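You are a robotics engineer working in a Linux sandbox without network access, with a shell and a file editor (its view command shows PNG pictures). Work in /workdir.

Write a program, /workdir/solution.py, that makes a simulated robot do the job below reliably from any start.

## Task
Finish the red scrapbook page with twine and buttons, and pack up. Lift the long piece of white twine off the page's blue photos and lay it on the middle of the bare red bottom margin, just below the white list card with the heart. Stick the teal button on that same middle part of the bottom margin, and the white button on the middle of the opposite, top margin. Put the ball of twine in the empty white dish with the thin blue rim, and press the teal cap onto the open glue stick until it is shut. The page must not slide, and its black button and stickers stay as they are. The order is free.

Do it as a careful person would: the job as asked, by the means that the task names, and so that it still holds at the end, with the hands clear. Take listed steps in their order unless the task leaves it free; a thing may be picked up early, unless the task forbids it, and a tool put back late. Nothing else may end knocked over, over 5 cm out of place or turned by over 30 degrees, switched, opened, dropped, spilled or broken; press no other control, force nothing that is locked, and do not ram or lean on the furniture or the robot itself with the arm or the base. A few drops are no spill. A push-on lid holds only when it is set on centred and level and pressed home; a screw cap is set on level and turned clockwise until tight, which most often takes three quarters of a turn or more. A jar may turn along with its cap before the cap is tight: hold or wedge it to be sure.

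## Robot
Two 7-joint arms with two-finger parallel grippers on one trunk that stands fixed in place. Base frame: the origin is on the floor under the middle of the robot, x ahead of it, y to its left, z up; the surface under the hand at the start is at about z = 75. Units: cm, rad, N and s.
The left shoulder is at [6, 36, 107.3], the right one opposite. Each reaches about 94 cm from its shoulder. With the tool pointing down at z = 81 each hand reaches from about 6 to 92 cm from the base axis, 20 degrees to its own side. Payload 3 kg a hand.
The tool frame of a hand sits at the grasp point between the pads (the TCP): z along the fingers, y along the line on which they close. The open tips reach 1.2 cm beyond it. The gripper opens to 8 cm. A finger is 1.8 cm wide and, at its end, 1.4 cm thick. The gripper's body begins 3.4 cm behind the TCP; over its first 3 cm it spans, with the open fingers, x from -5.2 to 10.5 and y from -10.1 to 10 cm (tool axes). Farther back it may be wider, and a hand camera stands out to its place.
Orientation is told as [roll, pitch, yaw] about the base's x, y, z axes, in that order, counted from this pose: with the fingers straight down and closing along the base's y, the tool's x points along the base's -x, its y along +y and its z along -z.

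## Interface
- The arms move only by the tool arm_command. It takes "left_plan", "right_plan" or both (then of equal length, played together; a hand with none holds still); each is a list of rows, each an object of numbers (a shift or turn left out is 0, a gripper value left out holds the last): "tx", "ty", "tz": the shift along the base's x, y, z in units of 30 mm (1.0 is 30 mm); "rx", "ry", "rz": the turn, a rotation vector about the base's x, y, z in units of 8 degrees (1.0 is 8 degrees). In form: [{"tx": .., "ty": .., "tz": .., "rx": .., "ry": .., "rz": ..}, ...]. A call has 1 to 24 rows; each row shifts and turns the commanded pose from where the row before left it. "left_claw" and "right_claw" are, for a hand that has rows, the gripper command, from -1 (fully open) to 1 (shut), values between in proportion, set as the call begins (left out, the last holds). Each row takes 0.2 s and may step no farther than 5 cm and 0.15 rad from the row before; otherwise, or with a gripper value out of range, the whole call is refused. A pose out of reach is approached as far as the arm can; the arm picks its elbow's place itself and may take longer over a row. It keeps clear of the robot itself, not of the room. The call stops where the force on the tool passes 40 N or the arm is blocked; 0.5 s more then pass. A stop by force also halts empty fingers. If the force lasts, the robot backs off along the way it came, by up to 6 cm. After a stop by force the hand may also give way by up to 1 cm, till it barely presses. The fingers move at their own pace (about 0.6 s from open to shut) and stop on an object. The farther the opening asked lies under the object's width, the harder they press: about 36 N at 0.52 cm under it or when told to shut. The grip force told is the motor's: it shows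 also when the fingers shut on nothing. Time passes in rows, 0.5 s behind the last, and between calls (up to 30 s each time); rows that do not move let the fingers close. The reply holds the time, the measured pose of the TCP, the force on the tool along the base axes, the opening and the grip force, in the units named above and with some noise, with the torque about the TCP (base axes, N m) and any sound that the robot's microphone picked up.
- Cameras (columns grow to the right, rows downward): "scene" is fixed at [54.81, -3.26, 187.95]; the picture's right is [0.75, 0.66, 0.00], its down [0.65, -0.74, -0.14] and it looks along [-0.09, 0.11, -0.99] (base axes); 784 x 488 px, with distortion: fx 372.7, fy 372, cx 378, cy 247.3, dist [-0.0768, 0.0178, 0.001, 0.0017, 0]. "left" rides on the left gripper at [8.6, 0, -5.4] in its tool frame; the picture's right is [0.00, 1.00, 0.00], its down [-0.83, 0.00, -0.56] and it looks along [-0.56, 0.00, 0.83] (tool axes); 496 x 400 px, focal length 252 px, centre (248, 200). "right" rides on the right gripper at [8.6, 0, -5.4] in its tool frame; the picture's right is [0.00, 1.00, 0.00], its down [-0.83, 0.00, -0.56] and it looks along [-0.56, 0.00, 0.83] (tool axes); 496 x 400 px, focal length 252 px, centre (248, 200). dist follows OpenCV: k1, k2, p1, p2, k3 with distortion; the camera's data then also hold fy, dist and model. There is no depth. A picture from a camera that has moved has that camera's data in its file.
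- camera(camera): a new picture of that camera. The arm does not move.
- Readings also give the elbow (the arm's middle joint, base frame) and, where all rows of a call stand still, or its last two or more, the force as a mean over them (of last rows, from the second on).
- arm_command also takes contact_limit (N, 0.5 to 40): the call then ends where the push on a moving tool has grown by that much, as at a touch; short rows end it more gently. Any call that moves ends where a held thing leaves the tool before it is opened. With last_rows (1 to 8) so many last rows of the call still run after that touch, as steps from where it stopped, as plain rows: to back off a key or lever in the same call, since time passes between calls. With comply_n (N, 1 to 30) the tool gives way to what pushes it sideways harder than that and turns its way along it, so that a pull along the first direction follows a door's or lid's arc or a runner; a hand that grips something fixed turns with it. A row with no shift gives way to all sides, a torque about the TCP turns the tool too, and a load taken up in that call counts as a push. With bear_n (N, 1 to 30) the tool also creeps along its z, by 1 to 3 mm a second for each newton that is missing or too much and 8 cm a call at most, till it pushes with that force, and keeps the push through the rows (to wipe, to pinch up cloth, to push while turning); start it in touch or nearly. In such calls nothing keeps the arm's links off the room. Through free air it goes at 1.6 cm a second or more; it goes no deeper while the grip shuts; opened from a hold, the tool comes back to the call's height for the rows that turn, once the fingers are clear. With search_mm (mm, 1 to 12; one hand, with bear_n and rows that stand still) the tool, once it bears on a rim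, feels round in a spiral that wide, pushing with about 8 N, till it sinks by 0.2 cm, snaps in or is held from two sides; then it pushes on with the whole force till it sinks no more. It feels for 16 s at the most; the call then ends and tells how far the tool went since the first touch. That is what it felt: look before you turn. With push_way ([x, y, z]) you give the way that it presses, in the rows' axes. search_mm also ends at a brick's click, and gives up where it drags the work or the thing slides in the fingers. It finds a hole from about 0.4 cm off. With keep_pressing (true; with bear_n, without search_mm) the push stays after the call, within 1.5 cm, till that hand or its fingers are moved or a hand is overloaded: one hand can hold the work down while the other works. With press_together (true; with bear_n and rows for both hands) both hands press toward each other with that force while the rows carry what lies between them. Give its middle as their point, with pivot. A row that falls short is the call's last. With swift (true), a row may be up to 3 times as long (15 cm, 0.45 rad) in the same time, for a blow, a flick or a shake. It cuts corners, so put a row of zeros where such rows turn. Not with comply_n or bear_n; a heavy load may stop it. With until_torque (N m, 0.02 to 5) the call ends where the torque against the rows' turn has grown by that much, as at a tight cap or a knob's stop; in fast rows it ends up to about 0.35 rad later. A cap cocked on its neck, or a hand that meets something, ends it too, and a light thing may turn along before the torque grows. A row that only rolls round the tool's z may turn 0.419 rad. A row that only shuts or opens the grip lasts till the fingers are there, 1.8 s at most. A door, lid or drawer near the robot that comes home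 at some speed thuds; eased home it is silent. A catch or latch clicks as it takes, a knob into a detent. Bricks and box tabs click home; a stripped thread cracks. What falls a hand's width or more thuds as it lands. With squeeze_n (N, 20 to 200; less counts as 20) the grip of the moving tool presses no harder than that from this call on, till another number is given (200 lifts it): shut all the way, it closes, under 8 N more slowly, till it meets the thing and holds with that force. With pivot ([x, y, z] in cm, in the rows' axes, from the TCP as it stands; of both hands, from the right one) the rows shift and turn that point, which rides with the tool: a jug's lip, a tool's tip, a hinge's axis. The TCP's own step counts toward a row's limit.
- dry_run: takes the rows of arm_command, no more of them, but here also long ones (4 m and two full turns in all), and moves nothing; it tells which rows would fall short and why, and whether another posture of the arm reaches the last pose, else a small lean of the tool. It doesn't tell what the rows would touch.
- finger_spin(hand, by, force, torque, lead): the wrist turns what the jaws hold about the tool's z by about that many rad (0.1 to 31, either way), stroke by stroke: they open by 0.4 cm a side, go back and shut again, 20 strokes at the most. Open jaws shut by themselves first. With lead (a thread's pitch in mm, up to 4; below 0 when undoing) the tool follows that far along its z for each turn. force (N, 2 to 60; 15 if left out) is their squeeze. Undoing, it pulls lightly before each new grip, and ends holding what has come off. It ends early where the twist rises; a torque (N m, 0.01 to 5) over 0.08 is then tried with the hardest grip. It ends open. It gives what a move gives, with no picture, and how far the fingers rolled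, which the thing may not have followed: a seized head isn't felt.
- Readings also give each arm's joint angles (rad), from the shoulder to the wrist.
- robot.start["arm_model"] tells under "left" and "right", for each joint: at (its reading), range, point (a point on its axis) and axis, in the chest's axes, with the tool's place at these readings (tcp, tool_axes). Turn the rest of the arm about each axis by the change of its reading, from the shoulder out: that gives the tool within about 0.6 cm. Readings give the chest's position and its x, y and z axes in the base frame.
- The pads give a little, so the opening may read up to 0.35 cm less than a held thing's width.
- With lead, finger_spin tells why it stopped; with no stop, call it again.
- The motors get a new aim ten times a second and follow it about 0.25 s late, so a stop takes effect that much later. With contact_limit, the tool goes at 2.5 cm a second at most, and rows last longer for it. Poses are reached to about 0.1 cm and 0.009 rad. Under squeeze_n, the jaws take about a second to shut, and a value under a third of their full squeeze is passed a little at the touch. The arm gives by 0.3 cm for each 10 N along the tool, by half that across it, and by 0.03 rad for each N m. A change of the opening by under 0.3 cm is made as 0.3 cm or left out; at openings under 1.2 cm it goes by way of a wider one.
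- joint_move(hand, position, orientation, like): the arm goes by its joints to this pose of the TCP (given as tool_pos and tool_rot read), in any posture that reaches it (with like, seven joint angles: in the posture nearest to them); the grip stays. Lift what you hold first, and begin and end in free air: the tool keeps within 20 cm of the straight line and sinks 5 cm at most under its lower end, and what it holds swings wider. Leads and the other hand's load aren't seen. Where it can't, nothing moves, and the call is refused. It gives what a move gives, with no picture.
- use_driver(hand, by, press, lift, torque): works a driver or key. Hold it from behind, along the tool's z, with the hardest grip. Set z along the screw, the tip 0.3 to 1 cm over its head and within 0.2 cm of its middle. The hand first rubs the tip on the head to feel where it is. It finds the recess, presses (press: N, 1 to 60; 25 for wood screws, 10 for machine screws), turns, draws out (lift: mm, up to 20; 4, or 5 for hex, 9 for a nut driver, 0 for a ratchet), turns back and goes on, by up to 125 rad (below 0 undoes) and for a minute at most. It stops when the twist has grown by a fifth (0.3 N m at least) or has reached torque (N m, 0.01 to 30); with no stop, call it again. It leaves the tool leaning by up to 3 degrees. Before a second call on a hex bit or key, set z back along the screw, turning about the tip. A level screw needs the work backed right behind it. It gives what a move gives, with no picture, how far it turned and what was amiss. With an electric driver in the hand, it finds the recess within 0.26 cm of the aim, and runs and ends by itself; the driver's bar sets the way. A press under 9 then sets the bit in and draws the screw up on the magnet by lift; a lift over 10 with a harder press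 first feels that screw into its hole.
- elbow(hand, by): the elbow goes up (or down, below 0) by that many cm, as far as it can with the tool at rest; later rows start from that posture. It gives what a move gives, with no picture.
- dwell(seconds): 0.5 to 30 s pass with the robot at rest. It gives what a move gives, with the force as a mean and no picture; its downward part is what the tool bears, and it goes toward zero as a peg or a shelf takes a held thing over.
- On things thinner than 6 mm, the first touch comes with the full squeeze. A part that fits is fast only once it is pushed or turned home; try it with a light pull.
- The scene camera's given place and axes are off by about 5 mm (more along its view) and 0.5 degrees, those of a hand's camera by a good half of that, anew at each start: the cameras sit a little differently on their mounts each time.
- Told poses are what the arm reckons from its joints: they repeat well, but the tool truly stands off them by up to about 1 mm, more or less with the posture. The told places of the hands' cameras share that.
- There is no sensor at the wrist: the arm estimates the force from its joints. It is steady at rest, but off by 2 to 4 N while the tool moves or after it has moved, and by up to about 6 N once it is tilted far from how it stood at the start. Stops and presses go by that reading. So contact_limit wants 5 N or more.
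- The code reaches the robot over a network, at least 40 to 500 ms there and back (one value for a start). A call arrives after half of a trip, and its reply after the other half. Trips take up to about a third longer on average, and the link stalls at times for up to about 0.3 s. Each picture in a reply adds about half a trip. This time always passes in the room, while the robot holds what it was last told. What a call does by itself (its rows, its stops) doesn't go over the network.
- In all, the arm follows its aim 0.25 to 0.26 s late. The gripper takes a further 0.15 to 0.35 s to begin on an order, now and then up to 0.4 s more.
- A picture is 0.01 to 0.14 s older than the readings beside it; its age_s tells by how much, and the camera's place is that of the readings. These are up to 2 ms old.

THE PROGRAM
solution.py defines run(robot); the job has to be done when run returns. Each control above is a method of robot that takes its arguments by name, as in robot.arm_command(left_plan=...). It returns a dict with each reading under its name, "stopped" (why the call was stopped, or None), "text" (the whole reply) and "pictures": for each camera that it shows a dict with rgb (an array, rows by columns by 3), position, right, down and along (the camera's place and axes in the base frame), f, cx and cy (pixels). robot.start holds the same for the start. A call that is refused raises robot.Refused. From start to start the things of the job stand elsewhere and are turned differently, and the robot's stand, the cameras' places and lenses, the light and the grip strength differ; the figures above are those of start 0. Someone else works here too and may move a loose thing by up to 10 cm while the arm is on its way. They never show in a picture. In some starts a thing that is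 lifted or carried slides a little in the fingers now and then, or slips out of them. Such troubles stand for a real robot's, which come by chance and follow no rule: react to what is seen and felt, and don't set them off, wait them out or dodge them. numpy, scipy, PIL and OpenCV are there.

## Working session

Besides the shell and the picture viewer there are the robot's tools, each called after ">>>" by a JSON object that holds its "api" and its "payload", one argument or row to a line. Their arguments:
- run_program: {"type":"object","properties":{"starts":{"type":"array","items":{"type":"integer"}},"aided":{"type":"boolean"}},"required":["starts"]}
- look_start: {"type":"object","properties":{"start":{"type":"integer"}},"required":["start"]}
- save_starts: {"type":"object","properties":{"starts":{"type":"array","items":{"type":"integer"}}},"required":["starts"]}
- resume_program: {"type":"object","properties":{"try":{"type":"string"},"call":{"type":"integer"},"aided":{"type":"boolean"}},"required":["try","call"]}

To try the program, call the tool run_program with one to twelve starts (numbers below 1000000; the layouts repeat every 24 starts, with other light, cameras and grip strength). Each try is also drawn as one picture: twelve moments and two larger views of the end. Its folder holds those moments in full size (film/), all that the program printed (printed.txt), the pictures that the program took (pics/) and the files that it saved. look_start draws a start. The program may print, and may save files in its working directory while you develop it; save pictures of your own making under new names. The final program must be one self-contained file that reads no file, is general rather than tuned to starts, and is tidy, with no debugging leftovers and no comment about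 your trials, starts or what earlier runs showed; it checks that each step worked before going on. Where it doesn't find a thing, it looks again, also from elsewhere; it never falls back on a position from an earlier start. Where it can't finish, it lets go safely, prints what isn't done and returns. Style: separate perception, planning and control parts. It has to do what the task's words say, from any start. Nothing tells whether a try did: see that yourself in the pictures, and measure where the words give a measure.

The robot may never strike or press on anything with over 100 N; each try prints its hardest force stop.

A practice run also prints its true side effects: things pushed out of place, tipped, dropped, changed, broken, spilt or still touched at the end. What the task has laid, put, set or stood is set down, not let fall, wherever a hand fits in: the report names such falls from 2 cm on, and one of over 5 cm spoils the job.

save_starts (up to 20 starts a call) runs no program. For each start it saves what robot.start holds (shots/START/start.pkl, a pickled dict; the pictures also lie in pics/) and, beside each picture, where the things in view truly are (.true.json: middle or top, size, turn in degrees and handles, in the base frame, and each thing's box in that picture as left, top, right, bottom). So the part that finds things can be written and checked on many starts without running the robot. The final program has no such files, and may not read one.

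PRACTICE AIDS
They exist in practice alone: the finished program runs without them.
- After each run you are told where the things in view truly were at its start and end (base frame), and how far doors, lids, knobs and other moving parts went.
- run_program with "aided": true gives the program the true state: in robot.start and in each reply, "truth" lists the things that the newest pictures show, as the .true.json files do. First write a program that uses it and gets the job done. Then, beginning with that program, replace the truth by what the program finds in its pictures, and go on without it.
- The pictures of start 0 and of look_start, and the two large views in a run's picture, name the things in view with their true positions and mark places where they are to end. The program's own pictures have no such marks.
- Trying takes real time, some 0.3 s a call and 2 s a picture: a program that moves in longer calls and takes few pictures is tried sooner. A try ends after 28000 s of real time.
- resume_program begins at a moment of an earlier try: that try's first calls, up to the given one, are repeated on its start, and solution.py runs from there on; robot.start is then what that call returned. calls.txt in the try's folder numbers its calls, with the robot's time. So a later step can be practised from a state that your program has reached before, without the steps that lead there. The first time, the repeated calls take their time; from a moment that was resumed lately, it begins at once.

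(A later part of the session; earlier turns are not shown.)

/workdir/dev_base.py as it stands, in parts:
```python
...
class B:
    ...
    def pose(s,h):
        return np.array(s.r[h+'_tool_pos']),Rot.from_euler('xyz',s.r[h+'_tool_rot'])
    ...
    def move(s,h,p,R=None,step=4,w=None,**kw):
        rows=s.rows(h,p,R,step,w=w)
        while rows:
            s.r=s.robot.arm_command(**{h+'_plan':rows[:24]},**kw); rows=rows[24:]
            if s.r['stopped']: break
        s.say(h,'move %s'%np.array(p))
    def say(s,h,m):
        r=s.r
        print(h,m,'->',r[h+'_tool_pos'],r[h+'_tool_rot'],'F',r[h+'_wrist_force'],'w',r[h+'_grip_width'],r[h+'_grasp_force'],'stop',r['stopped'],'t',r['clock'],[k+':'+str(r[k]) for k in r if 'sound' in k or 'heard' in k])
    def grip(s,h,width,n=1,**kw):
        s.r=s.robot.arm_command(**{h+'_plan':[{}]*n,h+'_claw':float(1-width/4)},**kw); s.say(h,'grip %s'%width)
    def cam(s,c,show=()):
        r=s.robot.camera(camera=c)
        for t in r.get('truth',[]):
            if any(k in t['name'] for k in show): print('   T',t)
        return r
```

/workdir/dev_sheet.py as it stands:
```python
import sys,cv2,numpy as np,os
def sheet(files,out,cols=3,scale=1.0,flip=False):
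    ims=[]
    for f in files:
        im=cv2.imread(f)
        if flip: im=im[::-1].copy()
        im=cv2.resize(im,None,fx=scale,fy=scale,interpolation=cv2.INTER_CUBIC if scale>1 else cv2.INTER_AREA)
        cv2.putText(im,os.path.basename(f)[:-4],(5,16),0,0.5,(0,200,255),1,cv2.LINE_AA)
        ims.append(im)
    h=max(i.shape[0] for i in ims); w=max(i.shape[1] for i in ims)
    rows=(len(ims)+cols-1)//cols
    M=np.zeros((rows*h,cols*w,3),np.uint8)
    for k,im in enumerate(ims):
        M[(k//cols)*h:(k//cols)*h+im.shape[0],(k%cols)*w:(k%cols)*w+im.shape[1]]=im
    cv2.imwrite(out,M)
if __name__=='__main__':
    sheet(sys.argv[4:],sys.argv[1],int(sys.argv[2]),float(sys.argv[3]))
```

```bash
cd /workdir && cat dev_base.py > solution.py; cat >> solution.py <<'E'
def run(robot):
    b=B(robot)
    Rz=lambda a:Rot.from_euler('z',a); Ry=lambda a:Rot.from_euler('y',a)
    def T(c='left'):
        r=robot.camera(camera=c)
        for t in r['truth']:
            p=t.get('centre',t.get('top'))
            if np.hypot(p[0]-57,p[1]-5.4)<7 or 'scrapbook' in t['name']: print('   T',t['name'],p,t.get('tilt'),t.get('foot_top_z'),[k for k in t if k not in('name','centre','top','size','yaw','tilt','foot_top_z')])
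    h='left'
    p,R=b.pose(h)
    b.move(h,(56.8,5.4,95),R)
    b.move(h,(50,8,100),Rz(-np.pi/2)*Ry(-1.3))
    b.move('right',(50,-12,100),(0,0,0))
    b.move('right',(50,-5,100),Rz(np.pi/2)*Ry(-1.0))
    b.cam('right')
    b.move('right',(50,-25,100),(0,0,0))
    b.move(h,(56.8,5.4,85),(0,0,0))
    b.move(h,(56.8,5.4,76.6),(0,0,0),step=2)
    b.move(h,(56.8,5.4,76.38),(0,0,0),step=0.1)
    b.grip(h,3.5)
    for f in (20,30):
        b.move(h,(56.8,5.4,79),(0,0,0),step=1)
        b.grip(h,0)
        b.move(h,(56.8,5.4,77),(0,0,0),step=1)
        b.r=robot.arm_command(left_plan=[{}]*24,bear_n=f); b.say(h,'bear')
        b.r=robot.dwell(seconds=3); b.say(h,'dwell')
        p,_=b.pose(h)
        b.r=robot.arm_command(left_plan=[{'tz':0.2}]*5); b.say(h,'up')
        T()
        b.grip(h,3.5)
        b.move(h,(56.8,5.4,78),(0,0,0),step=1)
        b.move(h,(56.8,5.4,78),(0,0,0),step=1)
        b.r=robot.arm_command(left_plan=[{'tz':0.5}]); b.say(h,'up')
        p,_=b.pose(h)
        b.move(h,(56.8,5.4,76.3),(0,0,0),step=0.2,contact_limit=5)
        b.grip(h,0)
        p,R=b.pose(h)
        b.move(h,p+[0,0,0.8],R,step=0.05,contact_limit=6); T()
        b.move(h,p,R,step=0.1)
        b.grip(h,3.5)
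    b.move(h,(56.8,5.4,79),(0,0,0),step=1)
    b.move(h,(62.3,7.4,79),(0,0,0),step=1)
    b.move(h,(62.3,7.4,76.5),(0,0,0),step=0.2,contact_limit=5)
    b.grip(h,0)
    p,R=b.pose(h)
    b.move(h,p+[0,0,0.8],R,step=0.05,contact_limit=6); T()
E
```

```text
(no output)
```

>>> {"api": "resume_program", "payload": {
  "try": "007_start0",
  "call": 45,
  "aided": true
}}

```text
start 0: the program ran to its end; ended at 151 s after 50 calls; force stops 1, the hardest at 40 N; side effects: button black is still touched; picture: runs/009_start0/film.png
truly, at the start (base frame, cm): long piece of twine middle [67.8, -3.1, 75.5]; page bottom margin top [56.8, 5.4, 75.0], turned -95.0 degrees; self-adhesive button middle [47.9, -3.6, 75.3], turned -9.0 degrees; page top margin top [82.5, -0.4, 75.0], turned -95.0 degrees; self-adhesive button middle [40.6, 12.3, 75.3], turned 81.0 degrees; ball of twine middle [43.7, 24.4, 78.3], turned 23.0 degrees; bead dish middle [40.9, 46.6, 76.2], turned -70.0 degrees; glue stick middle [37.7, -15.9, 79.1], turned -59.0 degrees; self-adhesive button middle [67.0, -28.5, 75.3], turned -90.0 degrees; self-adhesive button middle [67.5, -33.5, 75.3], turned -65.0 degrees; card middle [76.0, -33.0, 75.0], turned -86.0 degrees; glue stick cap middle [42.0, -24.0, 76.7], turned -90.0 degrees; ticket booth sticker middle [68.3, -8.1, 75.6], turned -90.0 degrees; brown tape roll middle [68.7, 28.6, 75.3], turned -90.0 degrees; paper film frame middle [63.2, 35.6, 75.3], its own corners [[61.7, 36.1, 75.2], [62.1, 34.4, 75.2], [64.6, 35.1, 75.3], [64.2, 36.9, 75.3]], 100% lying open; film strip paper middle [59.3, 33.9, 75.0], its own corners [[56.6, 34.8, 75.0], [57.7, 31.6, 75.0], [62.0, 33.1, 75.0], [61.0, 36.3, 75.0]], 100% lying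 open
truly, at the end (base frame, cm): long piece of twine middle [68.1, -3.2, 75.5]; page bottom margin top [57.1, 5.4, 75.0], turned -96.0 degrees; self-adhesive button middle [47.9, -3.6, 75.3], turned -9.0 degrees; page top margin top [82.8, -0.6, 75.0], turned -96.0 degrees; self-adhesive button middle [57.0, 5.4, 75.3], turned 171.0 degrees; ball of twine middle [43.7, 24.4, 78.3], turned 23.0 degrees; bead dish middle [40.9, 46.6, 76.2], turned -70.0 degrees; glue stick middle [37.7, -15.9, 79.1], turned -59.0 degrees; self-adhesive button middle [62.5, 7.4, 76.3], turned -70.0 degrees; short piece of twine middle [64.4, 8.7, 75.3]; scrapbook page middle [70.0, 2.8, 75.2], turned -96.0 degrees; ticket booth sticker middle [68.5, -8.3, 75.6], turned -90.0 degrees; star sticker middle [80.7, 9.7, 75.3], turned -90.0 degrees; brown tape roll middle [68.7, 28.6, 75.3], turned -90.0 degrees; glue stick cap middle [42.0, -24.0, 76.7], turned -90.0 degrees; film strip paper middle [59.3, 33.9, 75.0], its own corners [[56.6, 34.8, 75.0], [57.7, 31.6, 75.0], [62.0, 33.1, 75.0], [61.0, 36.3, 75.0]], 100% lying open
d its limit at 40 N (the readings are from after the stop); the commanded pose is now the measured one t 122.8 []
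   T page bottom margin [57.1, 5.2, 75.0] None None []
   T self-adhesive button [57.0, 5.2, 75.3] 0 [75.0, 75.6] []
   T self-adhesive button [62.4, 7.3, 75.4] 0 [75.2, 75.7] []
   T scrapbook page [70.0, 2.7, 75.2] 0 [75.0, 75.5] []
left grip 3.5 -> [57.01, 5.3, 76.83] [-0.007, -0.002, -0.002] F [0.2, -1.1, 0.9] w 3.5 0.0 stop None t 124.2 []
left move [56.8  5.4 78. ] -> [56.85, 5.4, 78.0] [-0.002, 0.004, -0.004] F [-0.8, -1.7, 0.9] w 3.5 0.1 stop None t 125.3 []
left move [56.8  5.4 78. ] -> [56.85, 5.42, 78.0] [0.003, -0.004, 0.007] F [-1.0, -0.6, 0.6] w 3.5 0.0 stop None t 126.1 []
left up -> [56.71, 5.42, 79.44] [0.003, -0.004, 0.007] F [2.7, -0.6, -0.1] w 3.5 0.0 stop None t 126.9 []
left move [56.8  5.4 76.3] -> [56.97, 5.41, 76.29] [-0.002, 0.002, 0.0] F [0.3, -1.5, 2.3] w 3.5 0.1 stop None t 130.8 []
left grip 0 -> [56.95, 5.41, 76.29] [-0.002, 0.002, -0.002] F [0.2, -1.1, 1.6] w 2.16 35.8 stop None t 132.0 []
left move [56.95  5.41 77.09] -> [56.93, 5.42, 77.01] [-0.002, 0.002, -0.002] F [0.8, -0.9, -0.2] w 2.16 35.8 stop None t 135.8 []
   T page bottom margin [57.1, 5.4, 75.0] None None []
   T self-adhesive button [57.0, 5.4, 76.1] 0 [75.9, 76.4] []
   T self-adhesive button [62.4, 7.4, 75.4] 0 [75.2, 75.7] []
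   T scrapbook page [70.0, 2.8, 75.2] 0 [75.0, 75.5] []
left move [56.95  5.41 76.29] -> [56.95, 5.39, 76.4] [-0.002, 0.002, -0.002] F [-0.9, -0.2, 0.0] w 2.16 36.3 stop None t 138.3 []
left grip 3.5 -> [56.95, 5.4, 76.4] [-0.002, 0.002, -0.002] F [-0.8, -0.2, 0.1] w 3.46 0.1 stop None t 139.5 []
left move [56.8  5.4 79. ] -> [56.76, 5.35, 79.03] [0.004, -0.005, -0.002] F [0.2, -1.0, 0.9] w 3.46 0.2 stop None t 140.7 []
left move [62.3  7.4 79. ] -> [62.3, 7.42, 78.93] [-0.002, 0.004, 0.0] F [-1.4, -1.2, 0.7] w 3.46 0.1 stop None t 142.5 []
left move [62.3  7.4 76.5] -> [62.33, 7.43, 76.45] [-0.002, 0.002, 0.0] F [0.8, -1.5, 1.0] w 3.46 0.0 stop None t 145.8 []
left grip 0 -> [62.33, 7.43, 76.45] [-0.002, 0.002, 0.0] F [0.6, -1.5, 0.9] w 2.16 36.1 stop None t 147.0 []
left move [62.33  7.43 77.25] -> [62.36, 7.42, 77.23] [-0.002, 0.002, 0.0] F [1.3, -1.4, 0.3] w 2.16 35.9 stop None t 150.8 []
   T page bottom margin [57.1, 5.4, 75.0] None None []
   T self-adhesive button [57.0, 5.4, 75.3] 0 [75.0, 75.6] []
   T self-adhesive button [62.5, 7.4, 76.3] 0 [76.0, 76.5] []
   T scrapbook page [70.0, 2.8, 75.2] 0 [75.0, 75.5] []
```

```bash
cd /workdir && cut -c1-200 runs/009_start0/printed.txt | grep -v "move \[56.8  5.4 7[789]"; ls runs/009_start0/pics/*.png
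```

```text
left move [56.8  5.4 95. ] -> [56.73, 5.48, 95.0] [-0.002, 0.003, -0.003] F [-0.4, -0.9, -0.7] w 2.16 35.9 stop None t 58.7 []
left move [ 50   8 100] -> [50.05, 7.92, 100.02] [0.007, -1.3, -1.576] F [-0.9, 0.2, -0.8] w 2.16 35.6 stop None t 62.2 []
right move [ 50 -12 100] -> [49.97, -12.05, 99.99] [0.0, -0.002, -0.003] F [0.3, -1.1, 0.1] w 8.0 0.1 stop None t 63.8 []
right move [ 50  -5 100] -> [50.01, -5.0, 99.99] [0.0, -1.0, 1.573] F [0.1, -2.5, -0.1] w 8.0 0.0 stop None t 67.2 []
right move [ 50 -25 100] -> [49.98, -25.08, 99.99] [-0.003, 0.004, -0.003] F [-0.6, 1.1, 0.6] w 8.0 0.1 stop None t 70.6 []
left move [56.8  5.4 85. ] -> [56.8, 5.43, 85.1] [-0.002, -0.003, 0.002] F [-0.2, -1.7, 0.5] w 2.16 35.6 stop None t 74.0 []
left move [56.8  5.4 76.6] -> [56.8, 5.36, 76.62] [-0.002, -0.002, 0.002] F [0.2, -0.8, 0.4] w 2.16 36.2 stop None t 75.7 []
left move [56.8   5.4  76.38] -> [56.78, 5.36, 76.44] [0.0, -0.002, 0.002] F [0.2, -1.3, 2.0] w 2.16 36.4 stop None t 76.9 []
left grip 3.5 -> [56.75, 5.37, 76.3] [0.005, 0.005, 0.001] F [0.2, -1.3, 0.7] w 3.46 0.1 stop None t 78.1 []
left grip 0 -> [56.81, 5.37, 79.01] [0.0, 0.0, 0.002] F [-1.3, -2.4, 0.7] w 0.0 27.5 stop None t 80.6 []
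left bear -> [56.89, 5.42, 76.82] [-0.003, -0.003, -0.009] F [-6.0, 2.8, 20.1] w 0.0 27.6 stop None t 87.2 []
left dwell -> [56.89, 5.42, 76.82] [-0.003, -0.003, -0.009] F [-6.1, 2.6, 20.1] w 0.0 27.5 stop None t 90.8 []
left up -> [56.82, 5.48, 78.91] [-0.003, -0.003, -0.009] F [0.1, -1.4, 0.1] w 0.0 28.0 stop None t 92.5 []
   T page bottom margin [57.0, 5.3, 75.0] None None []
   T self-adhesive button [56.9, 5.4, 75.3] 0 [75.0, 75.6] []
   T self-adhesive button [62.3, 7.4, 75.4] 0 [75.2, 75.7] []
   T scrapbook page [69.8, 2.8, 75.2] 0 [75.0, 75.5] []
left grip 3.5 -> [56.83, 5.47, 78.92] [-0.003, -0.003, -0.009] F [0.1, -1.6, 0.1] w 3.5 0.0 stop None t 94.1 []
left up -> [56.81, 5.38, 79.48] [-0.004, -0.003, -0.002] F [-0.5, -1.2, 0.5] w 3.5 0.2 stop None t 96.6 []
left move [56.8  5.4 76.3] -> [56.82, 5.38, 76.31] [0.004, 0.002, -0.002] F [-0.1, -0.3, -0.1] w 3.5 0.1 stop None t 100.4 []
left grip 0 -> [56.82, 5.38, 76.32] [0.004, 0.002, -0.002] F [0.0, 0.0, -0.2] w 2.16 35.8 stop None t 101.7 []
left move [56.82  5.38 77.12] -> [56.78, 5.35, 77.06] [0.004, 0.002, -0.002] F [-0.3, -0.6, 0.1] w 2.16 35.7 stop None t 105.5 []
   T page bottom margin [57.0, 5.3, 75.0] None None []
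   T self-adhesive button [56.9, 5.4, 76.1] 0 [75.8, 76.3] []
   T self-adhesive button [62.3, 7.4, 75.4] 0 [75.2, 75.7] []
   T scrapbook page [69.8, 2.8, 75.2] 0 [75.0, 75.5] []
left move [56.82  5.38 76.32] -> [56.76, 5.36, 76.36] [0.004, 0.002, -0.002] F [0.1, 0.2, 0.4] w 2.16 35.9 stop None t 107.9 []
left grip 3.5 -> [56.76, 5.36, 76.36] [0.004, 0.002, -0.002] F [0.1, 0.1, 0.5] w 3.46 0.0 stop None t 109.1 []
left grip 0 -> [56.83, 5.4, 79.06] [-0.003, -0.005, 0.005] F [-0.3, -1.0, 0.5] w 0.0 27.8 stop None t 111.6 []
left bear -> [56.98, 5.29, 76.82] [-0.007, 0.0, -0.002] F [-6.1, 4.0, 29.8] w 0.0 27.9 stop None t 118.2 []
left dwell -> [56.98, 5.29, 76.82] [-0.007, 0.0, -0.002] F [-6.2, 4.0, 29.9] w 0.0 27.8 stop None t 121.9 []
left up -> [57.02, 5.3, 76.84] [-0.007, -0.002, -0.002] F [0.8, -1.0, 2.0] w 0.0 0.0 stop stopped in row 2 (left hand): the force on the tool passed its limit at 40 N (the readings are from after the 
   T page bottom margin [57.1, 5.2, 75.0] None None []
   T self-adhesive button [57.0, 5.2, 75.3] 0 [75.0, 75.6] []
   T self-adhesive button [62.4, 7.3, 75.4] 0 [75.2, 75.7] []
   T scrapbook page [70.0, 2.7, 75.2] 0 [75.0, 75.5] []
left grip 3.5 -> [57.01, 5.3, 76.83] [-0.007, -0.002, -0.002] F [0.2, -1.1, 0.9] w 3.5 0.0 stop None t 124.2 []
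left up -> [56.71, 5.42, 79.44] [0.003, -0.004, 0.007] F [2.7, -0.6, -0.1] w 3.5 0.0 stop None t 126.9 []
left move [56.8  5.4 76.3] -> [56.97, 5.41, 76.29] [-0.002, 0.002, 0.0] F [0.3, -1.5, 2.3] w 3.5 0.1 stop None t 130.8 []
left grip 0 -> [56.95, 5.41, 76.29] [-0.002, 0.002, -0.002] F [0.2, -1.1, 1.6] w 2.16 35.8 stop None t 132.0 []
left move [56.95  5.41 77.09] -> [56.93, 5.42, 77.01] [-0.002, 0.002, -0.002] F [0.8, -0.9, -0.2] w 2.16 35.8 stop None t 135.8 []
   T page bottom margin [57.1, 5.4, 75.0] None None []
   T self-adhesive button [57.0, 5.4, 76.1] 0 [75.9, 76.4] []
   T self-adhesive button [62.4, 7.4, 75.4] 0 [75.2, 75.7] []
   T scrapbook page [70.0, 2.8, 75.2] 0 [75.0, 75.5] []
left move [56.95  5.41 76.29] -> [56.95, 5.39, 76.4] [-0.002, 0.002, -0.002] F [-0.9, -0.2, 0.0] w 2.16 36.3 stop None t 138.3 []
left grip 3.5 -> [56.95, 5.4, 76.4] [-0.002, 0.002, -0.002] F [-0.8, -0.2, 0.1] w 3.46 0.1 stop None t 139.5 []
left move [62.3  7.4 79. ] -> [62.3, 7.42, 78.93] [-0.002, 0.004, 0.0] F [-1.4, -1.2, 0.7] w 3.46 0.1 stop None t 142.5 []
left move [62.3  7.4 76.5] -> [62.33, 7.43, 76.45] [-0.002, 0.002, 0.0] F [0.8, -1.5, 1.0] w 3.46 0.0 stop None t 145.8 []
left grip 0 -> [62.33, 7.43, 76.45] [-0.002, 0.002, 0.0] F [0.6, -1.5, 0.9] w 2.16 36.1 stop None t 147.0 []
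left move [62.33  7.43 77.25] -> [62.36, 7.42, 77.23] [-0.002, 0.002, 0.0] F [1.3, -1.4, 0.3] w 2.16 35.9 stop None t 150.8 []
   T page bottom margin [57.1, 5.4, 75.0] None None []
   T self-adhesive button [57.0, 5.4, 75.3] 0 [75.0, 75.6] []
   T self-adhesive button [62.5, 7.4, 76.3] 0 [76.0, 76.5] []
   T scrapbook page [70.0, 2.8, 75.2] 0 [75.0, 75.5] []
runs/009_start0/pics/062_right.png
runs/009_start0/pics/079_left.png
runs/009_start0/pics/088_left.png
runs/009_start0/pics/099_left.png
runs/009_start0/pics/109_left.png
runs/009_start0/pics/119_left.png
```

```bash
cd /workdir/runs/009_start0/pics; python3 /workdir/dev_sheet.py /workdir/view/a.png 1 1.8 062_right.png
```

```text
(no output)
```

View /workdir/view/a.png

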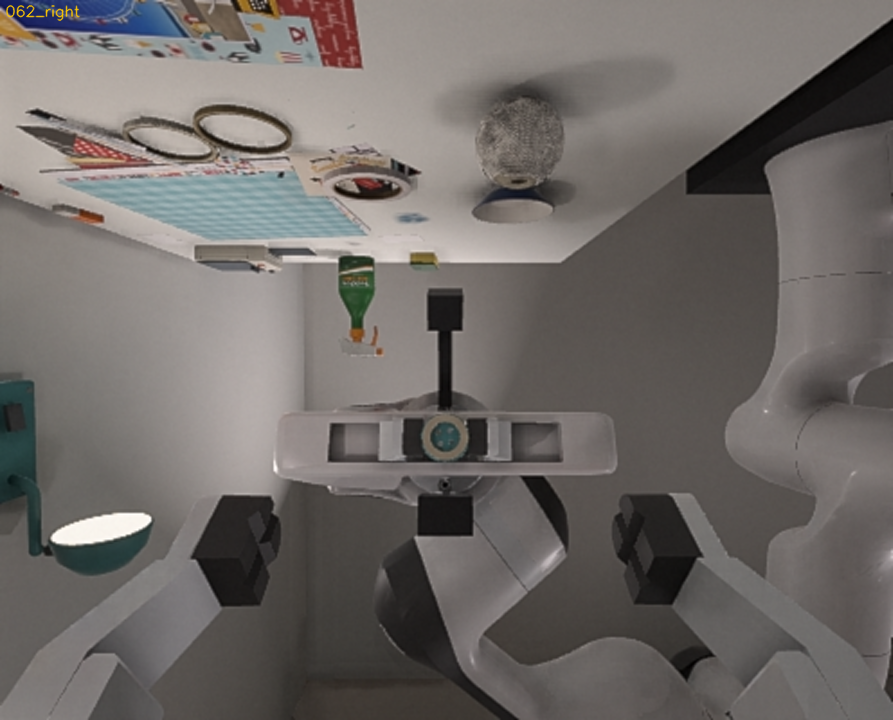

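```bash
cd /workdir && cat dev_base.py > solution.py; cat >> solution.py <<'E'
def run(robot):
    b=B(robot)
    Rz=lambda a:Rot.from_euler('z',a); Ry=lambda a:Rot.from_euler('y',a)
    def T(c,names):
        r=robot.camera(camera=c)
        for t in r['truth']:
            p=t.get('centre',t.get('top'))
            if any(n in t['name'] for n in names): print('   T',t['name'],p,t.get('tilt'),t.get('foot_top_z'),[(k,t[k]) for k in t if k not in('name','centre','top','size','yaw','tilt','foot_top_z')])
    def extra():
        print('   X',[l for l in b.r['text'].split('\n') if not l.startswith(('left','right','chest','clock'))])
    h='left'
    b.move(h,(56.8,9,79),(0,0,0))
    b.move(h,(56.8,9,76.4),(0,0,0),step=0.3)
    b.move(h,(56.8,7,76.4),(0,0,0),step=0.1)
    b.move(h,(56.8,7.5,84),(0,0,0)); T(h,['button','margin'])
    # ball
    b.grip(h,8)
    b.move(h,(43.7,24.4,88),(0,0,0))
    b.move(h,(43.7,24.4,79),(0,0,0),step=0.5,contact_limit=5); T(h,['ball'])
    b.grip(h,0,squeeze_n=20); T(h,['ball'])
    b.move(h,(43.7,24.4,86),(0,0,0),step=1); T(h,['ball'])
    b.move(h,(40.9,46.6,86),(0,0,0)); T(h,['ball','dish'])
    b.move(h,(40.9,46.6,80.5),(0,0,0),step=1)
    b.move(h,(40.9,46.6,78.5),(0,0,0),step=0.1,contact_limit=5); T(h,['ball','dish'])
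    b.grip(h,8)
    b.move(h,(40.9,46.6,90),(0,0,0),step=1); T(h,['ball','dish'])
    # cap
    h='right'
    b.move(h,(42,-24,90),(0,0,-0.8))
    b.grip(h,4.5)
    b.move(h,(42,-24,78),(0,0,-0.8),step=1); T(h,['glue'])
    b.grip(h,0); T(h,['glue'])
    b.move(h,(42,-24,88),(0,0,-0.8),step=1); T(h,['glue'])
    b.move(h,(37.7,-15.9,88),(0,0,-0.8),step=1); T(h,['glue'])
    b.move(h,(37.7,-15.9,86.6),(0,0,-0.8),step=0.5); T(h,['glue'])
    b.move('left',(37.7,5,86),Rz(-np.pi/2)*Ry(-0.8)); T('left',['glue'])
    for z in np.arange(86,83,-0.3):
        b.move(h,(37.7,-15.9,z),(0,0,-0.8),step=0.1,contact_limit=5); extra(); T(h,['glue'])
        if b.r['stopped']: break
    b.cam('left')
    for f in (8,14,20):
        b.r=robot.arm_command(right_plan=[{}]*10,bear_n=f); b.say(h,'bear %d'%f); extra(); T('left',['glue'])
E
```

```text
(no output)
```

>>> {"api": "resume_program", "payload": {
  "try": "007_start0",
  "call": 42,
  "aided": true
}}

```text
start 0: the program ran to its end; ended at 126 s after 58 calls; force stops 0; side effects: glue stick/cap is still touched; picture: runs/010_start0/film.png
truly, at the start (base frame, cm): long piece of twine middle [67.8, -3.1, 75.5]; page bottom margin top [56.8, 5.4, 75.0], turned -95.0 degrees; self-adhesive button middle [47.9, -3.6, 75.3], turned -9.0 degrees; page top margin top [82.5, -0.4, 75.0], turned -95.0 degrees; self-adhesive button middle [40.6, 12.3, 75.3], turned 81.0 degrees; ball of twine middle [43.7, 24.4, 78.3], turned 23.0 degrees; bead dish middle [40.9, 46.6, 76.2], turned -70.0 degrees; glue stick middle [37.7, -15.9, 79.1], turned -59.0 degrees; self-adhesive button middle [67.0, -28.5, 75.3], turned -90.0 degrees; self-adhesive button middle [67.5, -33.5, 75.3], turned -65.0 degrees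; card middle [76.0, -33.0, 75.0], turned -86.0 degrees; glue stick cap middle [42.0, -24.0, 76.7], turned -90.0 degrees; ticket booth sticker middle [68.3, -8.1, 75.6], turned -90.0 degrees; brown tape roll middle [68.7, 28.6, 75.3], turned -90.0 degrees; paper film frame middle [63.2, 35.6, 75.3], its own corners [[61.7, 36.1, 75.2], [62.1, 34.4, 75.2], [64.6, 35.1, 75.3], [64.2, 36.9, 75.3]], 100% lying open; film strip paper middle [59.3, 33.9, 75.0], its own corners [[56.6, 34.8, 75.0], [57.7, 31.6, 75.0], [62.0, 33.1, 75.0], [61.0, 36.3, 75.0]], 100% lying open
truly, at the end (base frame, cm): long piece of twine middle [68.1, -3.8, 75.5]; page bottom margin top [56.9, 4.4, 75.0], turned -94.0 degrees; self-adhesive button middle [47.9, -3.6, 75.3], turned -9.0 degrees; page top margin top [82.7, -0.8, 75.0], turned -94.0 degrees; self-adhesive button middle [56.8, 4.5, 75.3], turned 172.0 degrees; ball of twine middle [40.9, 46.6, 79.1], turned 23.0 degrees; bead dish middle [40.9, 46.6, 76.2], turned -70.0 degrees; glue stick middle [37.8, -15.8, 79.1], turned -59.0 degrees; glue stick cap middle [37.8, -15.8, 82.9], turned -90.0 degrees; self-adhesive button middle [62.1, 6.6, 75.4], turned -69.0 degrees; heart sticker middle [65.4, 4.1, 75.2], turned -89.0 degrees; ticket booth sticker middle [68.7, -8.9, 75.6], turned -89.0 degrees; self-adhesive button middle [67.0, -28.5, 75.3], turned -90.0 degrees; scrapbook page middle [69.8, 2.2, 75.2], turned -94.0 degrees; self-adhesive button middle [67.5, -33.5, 75.3], turned -65.0 degrees; film strip paper middle [59.3, 33.9, 75.0], its own corners [[56.6, 34.8, 75.0], [57.7, 31.6, 75.0], [62.0, 33.1, 75.0], [61.0, 36.3, 75.0]], 100% lying open
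0, -0.803] F [-0.4, -0.8, 1.0] w 2.42 36.0 stop None t 110.0 []
   X []
   T glue stick [37.7, -15.9, 79.1] 0 [75.0, 83.2] []
   T glue stick cap [37.7, -15.9, 84.3] 0 [82.5, 86.0] []
right move [ 37.7 -15.9  85.1] -> [37.67, -15.98, 85.13] [-0.002, 0.0, -0.803] F [0.8, -0.2, 0.4] w 2.42 35.9 stop None t 111.7 []
   X []
   T glue stick [37.7, -15.9, 79.1] 0 [75.0, 83.2] []
   T glue stick cap [37.7, -16.0, 83.9] 0 [82.2, 85.7] []
right move [ 37.7 -15.9  84.8] -> [37.73, -15.9, 84.76] [0.005, -0.002, -0.797] F [0.5, -0.2, 0.4] w 2.42 36.2 stop None t 113.3 []
   X []
   T glue stick [37.7, -15.9, 79.1] 0 [75.0, 83.2] []
   T glue stick cap [37.8, -15.9, 83.6] 0 [81.8, 85.3] []
right move [ 37.7 -15.9  84.5] -> [37.74, -15.88, 84.55] [0.005, -0.002, -0.797] F [0.9, -0.3, 1.1] w 2.42 36.0 stop None t 114.7 []
   X []
   T glue stick [37.7, -15.9, 79.1] 0 [75.0, 83.2] []
   T glue stick cap [37.8, -15.9, 83.4] 0 [81.6, 85.1] []
right move [ 37.7 -15.9  84.2] -> [37.71, -15.84, 84.26] [-0.003, 0.007, -0.804] F [-0.4, -1.5, 3.7] w 2.42 36.0 stop None t 116.3 []
   X []
   T glue stick [37.7, -15.9, 79.1] 0 [75.0, 83.2] []
   T glue stick cap [37.7, -15.9, 83.1] 0 [81.3, 84.8] []
right move [ 37.7 -15.9  83.9] -> [37.68, -15.88, 84.28] [-0.003, 0.007, -0.804] F [1.2, -0.7, -0.3] w 2.42 36.2 stop stopped in row 2 (right hand): the force on the tool changed by as much as was asked; the commanded pose now lies on the row's line, as far along as the tool got t 117.6 []
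   X ["stopped in row 2 (right hand): the force on the tool changed by as much as was asked; the commanded pose now lies on the row's line, as far along as the tool got"]
   T glue stick [37.7, -15.9, 79.1] 0 [75.0, 83.2] []
   T glue stick cap [37.7, -15.9, 83.1] 0 [81.3, 84.8] []
right bear 8 -> [37.68, -15.85, 84.17] [-0.002, 0.003, -0.807] F [0.6, -2.0, 6.9] w 2.42 35.6 stop None t 120.6 ['heard:snap']
   X ['heard: snap']
   T glue stick [37.7, -15.9, 79.1] 0 [75.0, 83.2] []
   T glue stick cap [37.7, -15.9, 83.0] 0 [81.2, 84.7] []
right bear 14 -> [37.77, -15.83, 84.16] [-0.002, 0.007, -0.805] F [-1.0, -2.0, 13.7] w 2.42 36.0 stop None t 123.4 []
   X []
   T glue stick [37.8, -15.8, 79.1] 0 [75.0, 83.2] []
   T glue stick cap [37.8, -15.9, 83.0] 0 [81.2, 84.7] []
right bear 20 -> [37.8, -15.79, 84.15] [0.0, 0.002, -0.797] F [-1.1, -1.3, 21.7] w 2.42 36.0 stop None t 126.2 []
   X []
   T glue stick [37.8, -15.8, 79.1] 0 [75.0, 83.2] []
   T glue stick cap [37.8, -15.8, 82.9] 0 [81.2, 84.7] []
```

```bash
cd /workdir && cut -c1-200 runs/010_start0/printed.txt | grep -v "X \[\]"; cd runs/010_start0/pics; ls *.png | tr '\n' ' '
```

```text
left move [56.8  9.  79. ] -> [56.73, 8.95, 79.04] [-0.004, 0.002, 0.004] F [1.1, -0.8, -1.0] w 0.0 27.7 stop None t 54.0 []
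left move [56.8  9.  76.4] -> [56.9, 9.05, 76.45] [-0.002, 0.003, -0.003] F [-2.4, -1.6, 0.5] w 0.0 28.4 stop None t 56.5 []
left move [56.8  7.  76.4] -> [56.84, 6.96, 76.45] [0.004, -0.004, -0.005] F [-0.3, 0.3, 0.1] w 0.0 28.2 stop None t 61.3 []
left move [56.8  7.5 84. ] -> [56.86, 7.49, 84.02] [0.003, 0.0, 0.004] F [0.5, -2.0, -0.9] w 0.0 28.3 stop None t 62.3 []
   T page bottom margin [56.9, 4.4, 75.0] None None []
   T self-adhesive button [47.9, -3.6, 75.3] 0 [75.0, 75.5] []
   T page top margin [82.7, -0.8, 75.0] None None []
   T self-adhesive button [56.8, 4.5, 75.3] 0 [75.0, 75.6] []
   T self-adhesive button [62.1, 6.6, 75.4] 0 [75.2, 75.7] []
   T self-adhesive button [67.0, -28.5, 75.3] 0 [75.0, 75.5] []
left grip 8 -> [56.84, 7.49, 83.93] [0.002, 0.003, 0.005] F [-0.6, -1.6, -0.9] w 8.0 0.0 stop None t 63.9 []
left move [43.7 24.4 88. ] -> [43.61, 24.39, 88.01] [-0.002, -0.004, -0.004] F [-0.2, -0.9, -0.3] w 8.0 0.1 stop None t 65.8 []
left move [43.7 24.4 79. ] -> [43.71, 24.38, 79.15] [0.0, -0.002, -0.002] F [-1.4, -2.3, -0.4] w 8.0 0.0 stop None t 70.2 []
   T ball of twine [43.7, 24.4, 78.3] 0 [75.0, 81.6] []
left grip 0 -> [43.71, 24.38, 79.15] [0.004, 0.0, 0.005] F [-0.3, -1.9, 1.7] w 6.16 19.9 stop None t 72.6 []
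   T ball of twine [43.7, 24.4, 78.3] 0 [75.0, 81.6] []
left move [43.7 24.4 86. ] -> [43.7, 24.45, 85.92] [0.0, 0.004, -0.004] F [-0.3, -0.8, -1.0] w 6.12 18.8 stop None t 74.8 []
   T ball of twine [43.7, 24.5, 85.1] 1 [81.7, 88.4] []
left move [40.9 46.6 86. ] -> [40.87, 46.56, 85.97] [0.0, -0.004, 0.002] F [2.0, -1.7, -1.7] w 6.12 18.7 stop None t 76.8 []
   T ball of twine [40.8, 46.6, 85.2] 1 [81.9, 88.6] []
   T bead dish [40.9, 46.6, 76.2] 0 [75.0, 77.4] []
left move [40.9 46.6 80.5] -> [40.93, 46.61, 80.54] [0.004, 0.003, 0.0] F [-0.3, -0.1, -0.6] w 6.12 18.8 stop None t 78.8 []
left move [40.9 46.6 78.5] -> [40.96, 46.59, 79.93] [0.002, 0.003, 0.0] F [-0.3, -0.5, 1.2] w 6.12 18.7 stop stopped in row 8 (left hand): the force on the tool changed by as much as was asked; the co
   T ball of twine [40.9, 46.6, 79.1] 0 [75.8, 82.4] []
   T bead dish [40.9, 46.6, 76.2] 0 [75.0, 77.4] []
left grip 8 -> [40.96, 46.59, 79.93] [0.002, 0.003, 0.0] F [-0.2, -0.8, 1.1] w 8.0 0.1 stop None t 82.7 []
left move [40.9 46.6 90. ] -> [40.78, 46.65, 90.06] [-0.002, -0.003, 0.0] F [0.1, -1.8, -0.2] w 8.0 0.0 stop None t 85.5 []
   T ball of twine [40.9, 46.6, 79.1] 0 [75.8, 82.4] []
   T bead dish [40.9, 46.6, 76.2] 0 [75.0, 77.4] []
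right move [ 42 -24  90] -> [41.97, -24.04, 89.96] [-0.004, -0.002, -0.803] F [1.2, 0.3, -0.6] w 8.0 0.1 stop None t 87.5 []
right grip 4.5 -> [41.95, -24.02, 89.98] [-0.004, 0.0, -0.799] F [0.0, -0.3, 0.7] w 4.5 0.0 stop None t 89.1 []
right move [ 42 -24  78] -> [41.98, -24.02, 77.94] [0.004, 0.0, -0.799] F [-0.2, 0.2, 1.4] w 4.5 0.1 stop None t 92.2 []
   T glue stick [37.7, -15.9, 79.1] 0 [75.0, 83.2] []
   T glue stick cap [42.0, -24.0, 76.7] 0 [75.0, 78.5] []
right grip 0 -> [41.97, -24.0, 77.96] [0.004, 0.0, -0.799] F [-0.2, 0.0, 0.8] w 2.44 36.0 stop None t 94.0 []
   T glue stick [37.7, -15.9, 79.1] 0 [75.0, 83.2] []
   T glue stick cap [42.0, -24.0, 76.8] 0 [75.0, 78.5] []
right move [ 42 -24  88] -> [41.94, -24.01, 88.02] [-0.003, 0.0, -0.801] F [0.4, 0.6, -1.4] w 2.42 35.4 stop None t 97.0 []
   T glue stick [37.7, -15.9, 79.1] 0 [75.0, 83.2] []
   T glue stick cap [42.0, -24.0, 86.8] 0 [85.1, 88.6] []
right move [ 37.7 -15.9  88. ] -> [37.78, -15.94, 87.99] [0.003, 0.0, -0.801] F [-0.1, -0.8, -0.7] w 2.42 36.0 stop None t 99.8 []
   T glue stick [37.7, -15.9, 79.1] 0 [75.0, 83.2] []
   T glue stick cap [37.8, -16.0, 86.8] 0 [85.1, 88.6] []
right move [ 37.7 -15.9  86.6] -> [37.65, -15.94, 86.63] [0.003, -0.002, -0.801] F [1.0, -0.9, 0.2] w 2.42 35.8 stop None t 101.2 []
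   T glue stick [37.7, -15.9, 79.1] 0 [75.0, 83.2] []
   T glue stick cap [37.7, -16.0, 85.4] 0 [83.7, 87.2] []
left move [37.7  5.  86. ] -> [37.71, 4.98, 86.02] [0.002, -0.796, -1.576] F [-1.3, -1.1, 0.2] w 8.0 0.1 stop None t 104.8 []
   T glue stick [37.7, -15.9, 79.1] 0 [75.0, 83.2] []
   T glue stick cap [37.7, -15.9, 85.5] 0 [83.7, 87.2] []
right move [ 37.7 -15.9  86. ] -> [37.68, -15.85, 86.01] [0.005, -0.001, -0.801] F [0.3, 0.0, -0.6] w 2.42 36.2 stop None t 107.0 []
   T glue stick [37.7, -15.9, 79.1] 0 [75.0, 83.2] []
   T glue stick cap [37.7, -15.9, 84.8] 0 [83.1, 86.6] []
right move [ 37.7 -15.9  85.7] -> [37.77, -15.92, 85.65] [-0.002, 0.0, -0.794] F [-0.6, 0.0, 0.4] w 2.42 36.4 stop None t 108.6 []
   T glue stick [37.7, -15.9, 79.1] 0 [75.0, 83.2] []
   T glue stick cap [37.8, -15.9, 84.5] 0 [82.7, 86.2] []
right move [ 37.7 -15.9  85.4] -> [37.71, -15.82, 85.44] [-0.002, 0.0, -0.803] F [-0.4, -0.8, 1.0] w 2.42 36.0 stop None t 110.0 []
   T glue stick [37.7, -15.9, 79.1] 0 [75.0, 83.2] []
   T glue stick cap [37.7, -15.9, 84.3] 0 [82.5, 86.0] []
right move [ 37.7 -15.9  85.1] -> [37.67, -15.98, 85.13] [-0.002, 0.0, -0.803] F [0.8, -0.2, 0.4] w 2.42 35.9 stop None t 111.7 []
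   T glue stick [37.7, -15.9, 79.1] 0 [75.0, 83.2] []
   T glue stick cap [37.7, -16.0, 83.9] 0 [82.2, 85.7] []
right move [ 37.7 -15.9  84.8] -> [37.73, -15.9, 84.76] [0.005, -0.002, -0.797] F [0.5, -0.2, 0.4] w 2.42 36.2 stop None t 113.3 []
   T glue stick [37.7, -15.9, 79.1] 0 [75.0, 83.2] []
   T glue stick cap [37.8, -15.9, 83.6] 0 [81.8, 85.3] []
right move [ 37.7 -15.9  84.5] -> [37.74, -15.88, 84.55] [0.005, -0.002, -0.797] F [0.9, -0.3, 1.1] w 2.42 36.0 stop None t 114.7 []
   T glue stick [37.7, -15.9, 79.1] 0 [75.0, 83.2] []
   T glue stick cap [37.8, -15.9, 83.4] 0 [81.6, 85.1] []
right move [ 37.7 -15.9  84.2] -> [37.71, -15.84, 84.26] [-0.003, 0.007, -0.804] F [-0.4, -1.5, 3.7] w 2.42 36.0 stop None t 116.3 []
   T glue stick [37.7, -15.9, 79.1] 0 [75.0, 83.2] []
   T glue stick cap [37.7, -15.9, 83.1] 0 [81.3, 84.8] []
right move [ 37.7 -15.9  83.9] -> [37.68, -15.88, 84.28] [-0.003, 0.007, -0.804] F [1.2, -0.7, -0.3] w 2.42 36.2 stop stopped in row 2 (right hand): the force on the tool changed by as much as was ask
   X ["stopped in row 2 (right hand): the force on the tool changed by as much as was asked; the commanded pose now lies on the row's line, as far along as the tool got"]
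   T glue stick [37.7, -15.9, 79.1] 0 [75.0, 83.2] []
   T glue stick cap [37.7, -15.9, 83.1] 0 [81.3, 84.8] []
right bear 8 -> [37.68, -15.85, 84.17] [-0.002, 0.003, -0.807] F [0.6, -2.0, 6.9] w 2.42 35.6 stop None t 120.6 ['heard:snap']
   X ['heard: snap']
   T glue stick [37.7, -15.9, 79.1] 0 [75.0, 83.2] []
   T glue stick cap [37.7, -15.9, 83.0] 0 [81.2, 84.7] []
right bear 14 -> [37.77, -15.83, 84.16] [-0.002, 0.007, -0.805] F [-1.0, -2.0, 13.7] w 2.42 36.0 stop None t 123.4 []
   T glue stick [37.8, -15.8, 79.1] 0 [75.0, 83.2] []
   T glue stick cap [37.8, -15.9, 83.0] 0 [81.2, 84.7] []
right bear 20 -> [37.8, -15.79, 84.15] [0.0, 0.002, -0.797] F [-1.1, -1.3, 21.7] w 2.42 36.0 stop None t 126.2 []
   T glue stick [37.8, -15.8, 79.1] 0 [75.0, 83.2] []
   T glue stick cap [37.8, -15.8, 82.9] 0 [81.2, 84.7] []
052_left.png 058_left.png 063_left.png 065_left.png 067_left.png 070_left.png 073_left.png 077_left.png 082_right.png 084_right.png 087_right.png 089_right.png 091_right.png 094_left.png 096_right.png 098_right.png 100_right.png 103_right.png 105_right.png 107_right.png 109_right.png 112_right.png 113_left.png 115_left.png 117_left.png 120_left.png 
```

```bash
cd /workdir/runs/010_start0/pics; python3 /workdir/dev_sheet.py /workdir/view/a.png 4 0.8 058_left.png 067_left.png 073_left.png 077_left.png 082_right.png 087_right.png 089_right.png 091_right.png 096_right.png 112_right.png 094_left.png 120_left.png
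```

```text
(no output)
```

View /workdir/view/a.png

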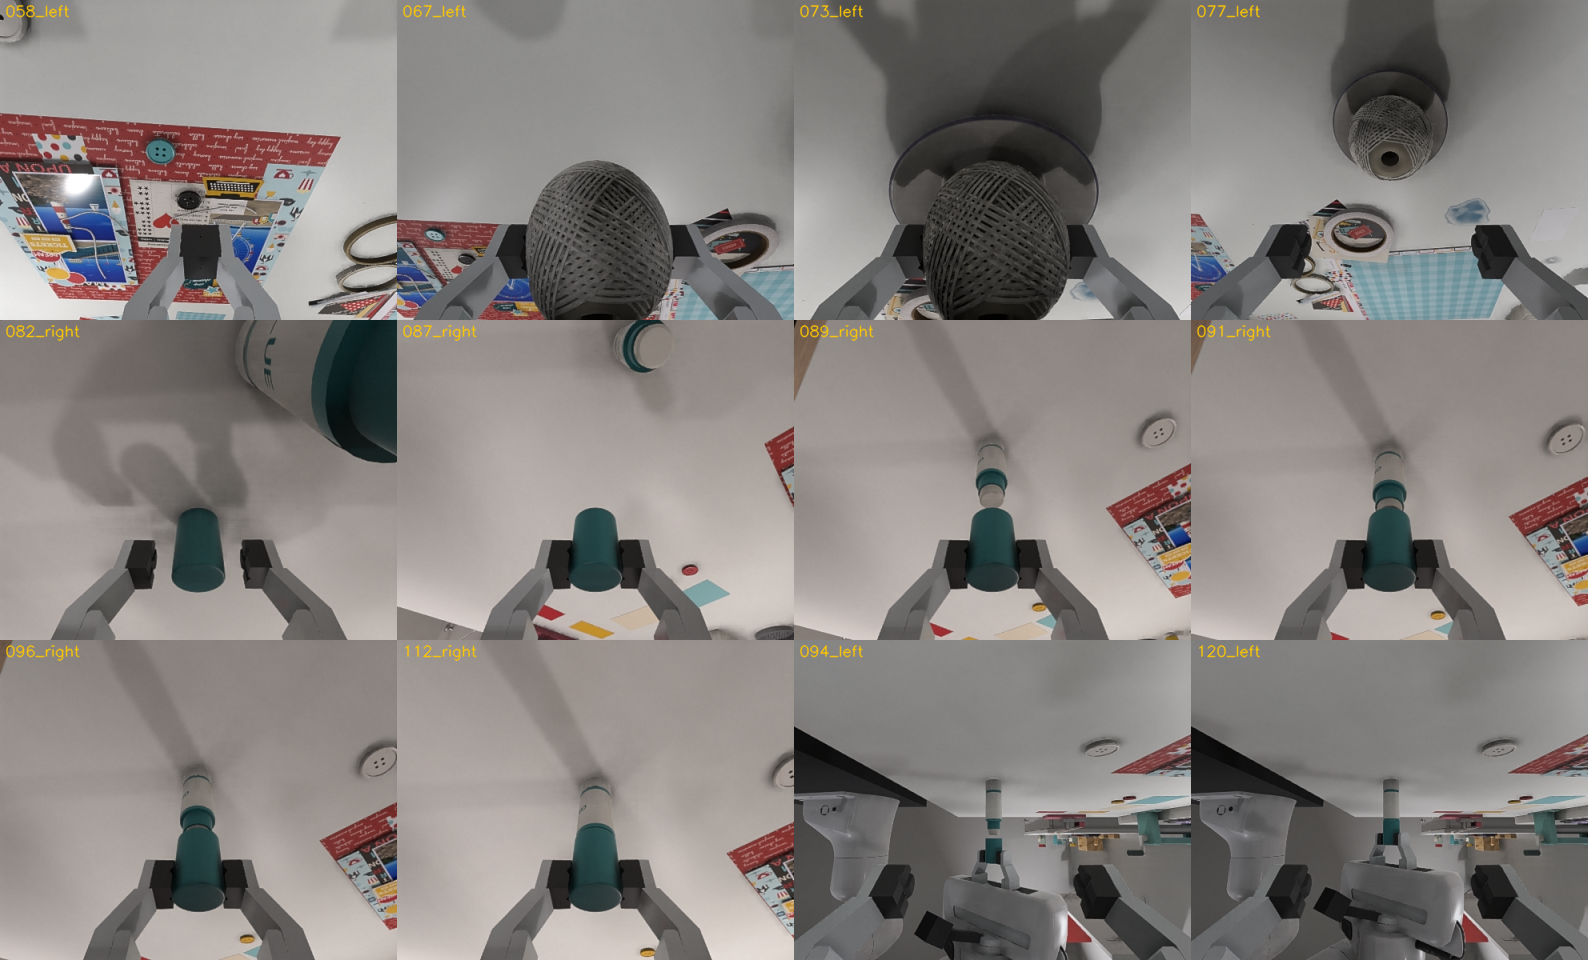

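```bash
cd /workdir && cat dev_base.py > solution.py; cat >> solution.py <<'E'
def run(robot):
    b=B(robot)
    def T(c,names):
        r=robot.camera(camera=c); out=None
        for t in r['truth']:
            p=t.get('centre',t.get('top'))
            if ('bottom' in t['name']) or (t.get('size',[0])[0]==2.3 and p[0]<60):
                print('   T',t['name'],p,t.get('yaw'))
                if 'button' in t['name']: out=np.array(p)
        return out
    h='left'
    b.move(h,(56.8,5.4,76.38),(0,0,0),step=0.05)
    b.grip(h,3.5)
    b.move(h,(56.8,5.4,82),(0,0,0),step=1)
    b.grip(h,0)
    for f in (0,3,6,10):
        c=T(h,0)
        if f:
            b.move(h,(c[0],c[1],77.1),(0,0,0),step=1)
            b.r=robot.arm_command(left_plan=[{}]*8,bear_n=f); b.say(h,'bear %d'%f)
            b.r=robot.arm_command(left_plan=[{'tz':0.3}]*5)
            b.r=robot.arm_command(left_plan=[{'tz':0.3}]*1)
            c=T(h,0)
        b.move(h,(c[0],c[1]+3.2,79),(0,0,0))
        b.move(h,(c[0],c[1]+3.2,76.5),(0,0,0),step=0.3,contact_limit=5)
        b.move(h,(c[0],c[1]+1.9,76.5),(0,0,0),step=0.1)
        b.move(h,(c[0],c[1]+2.5,82),(0,0,0))
    T(h,0)
E
```

```text
(no output)
```

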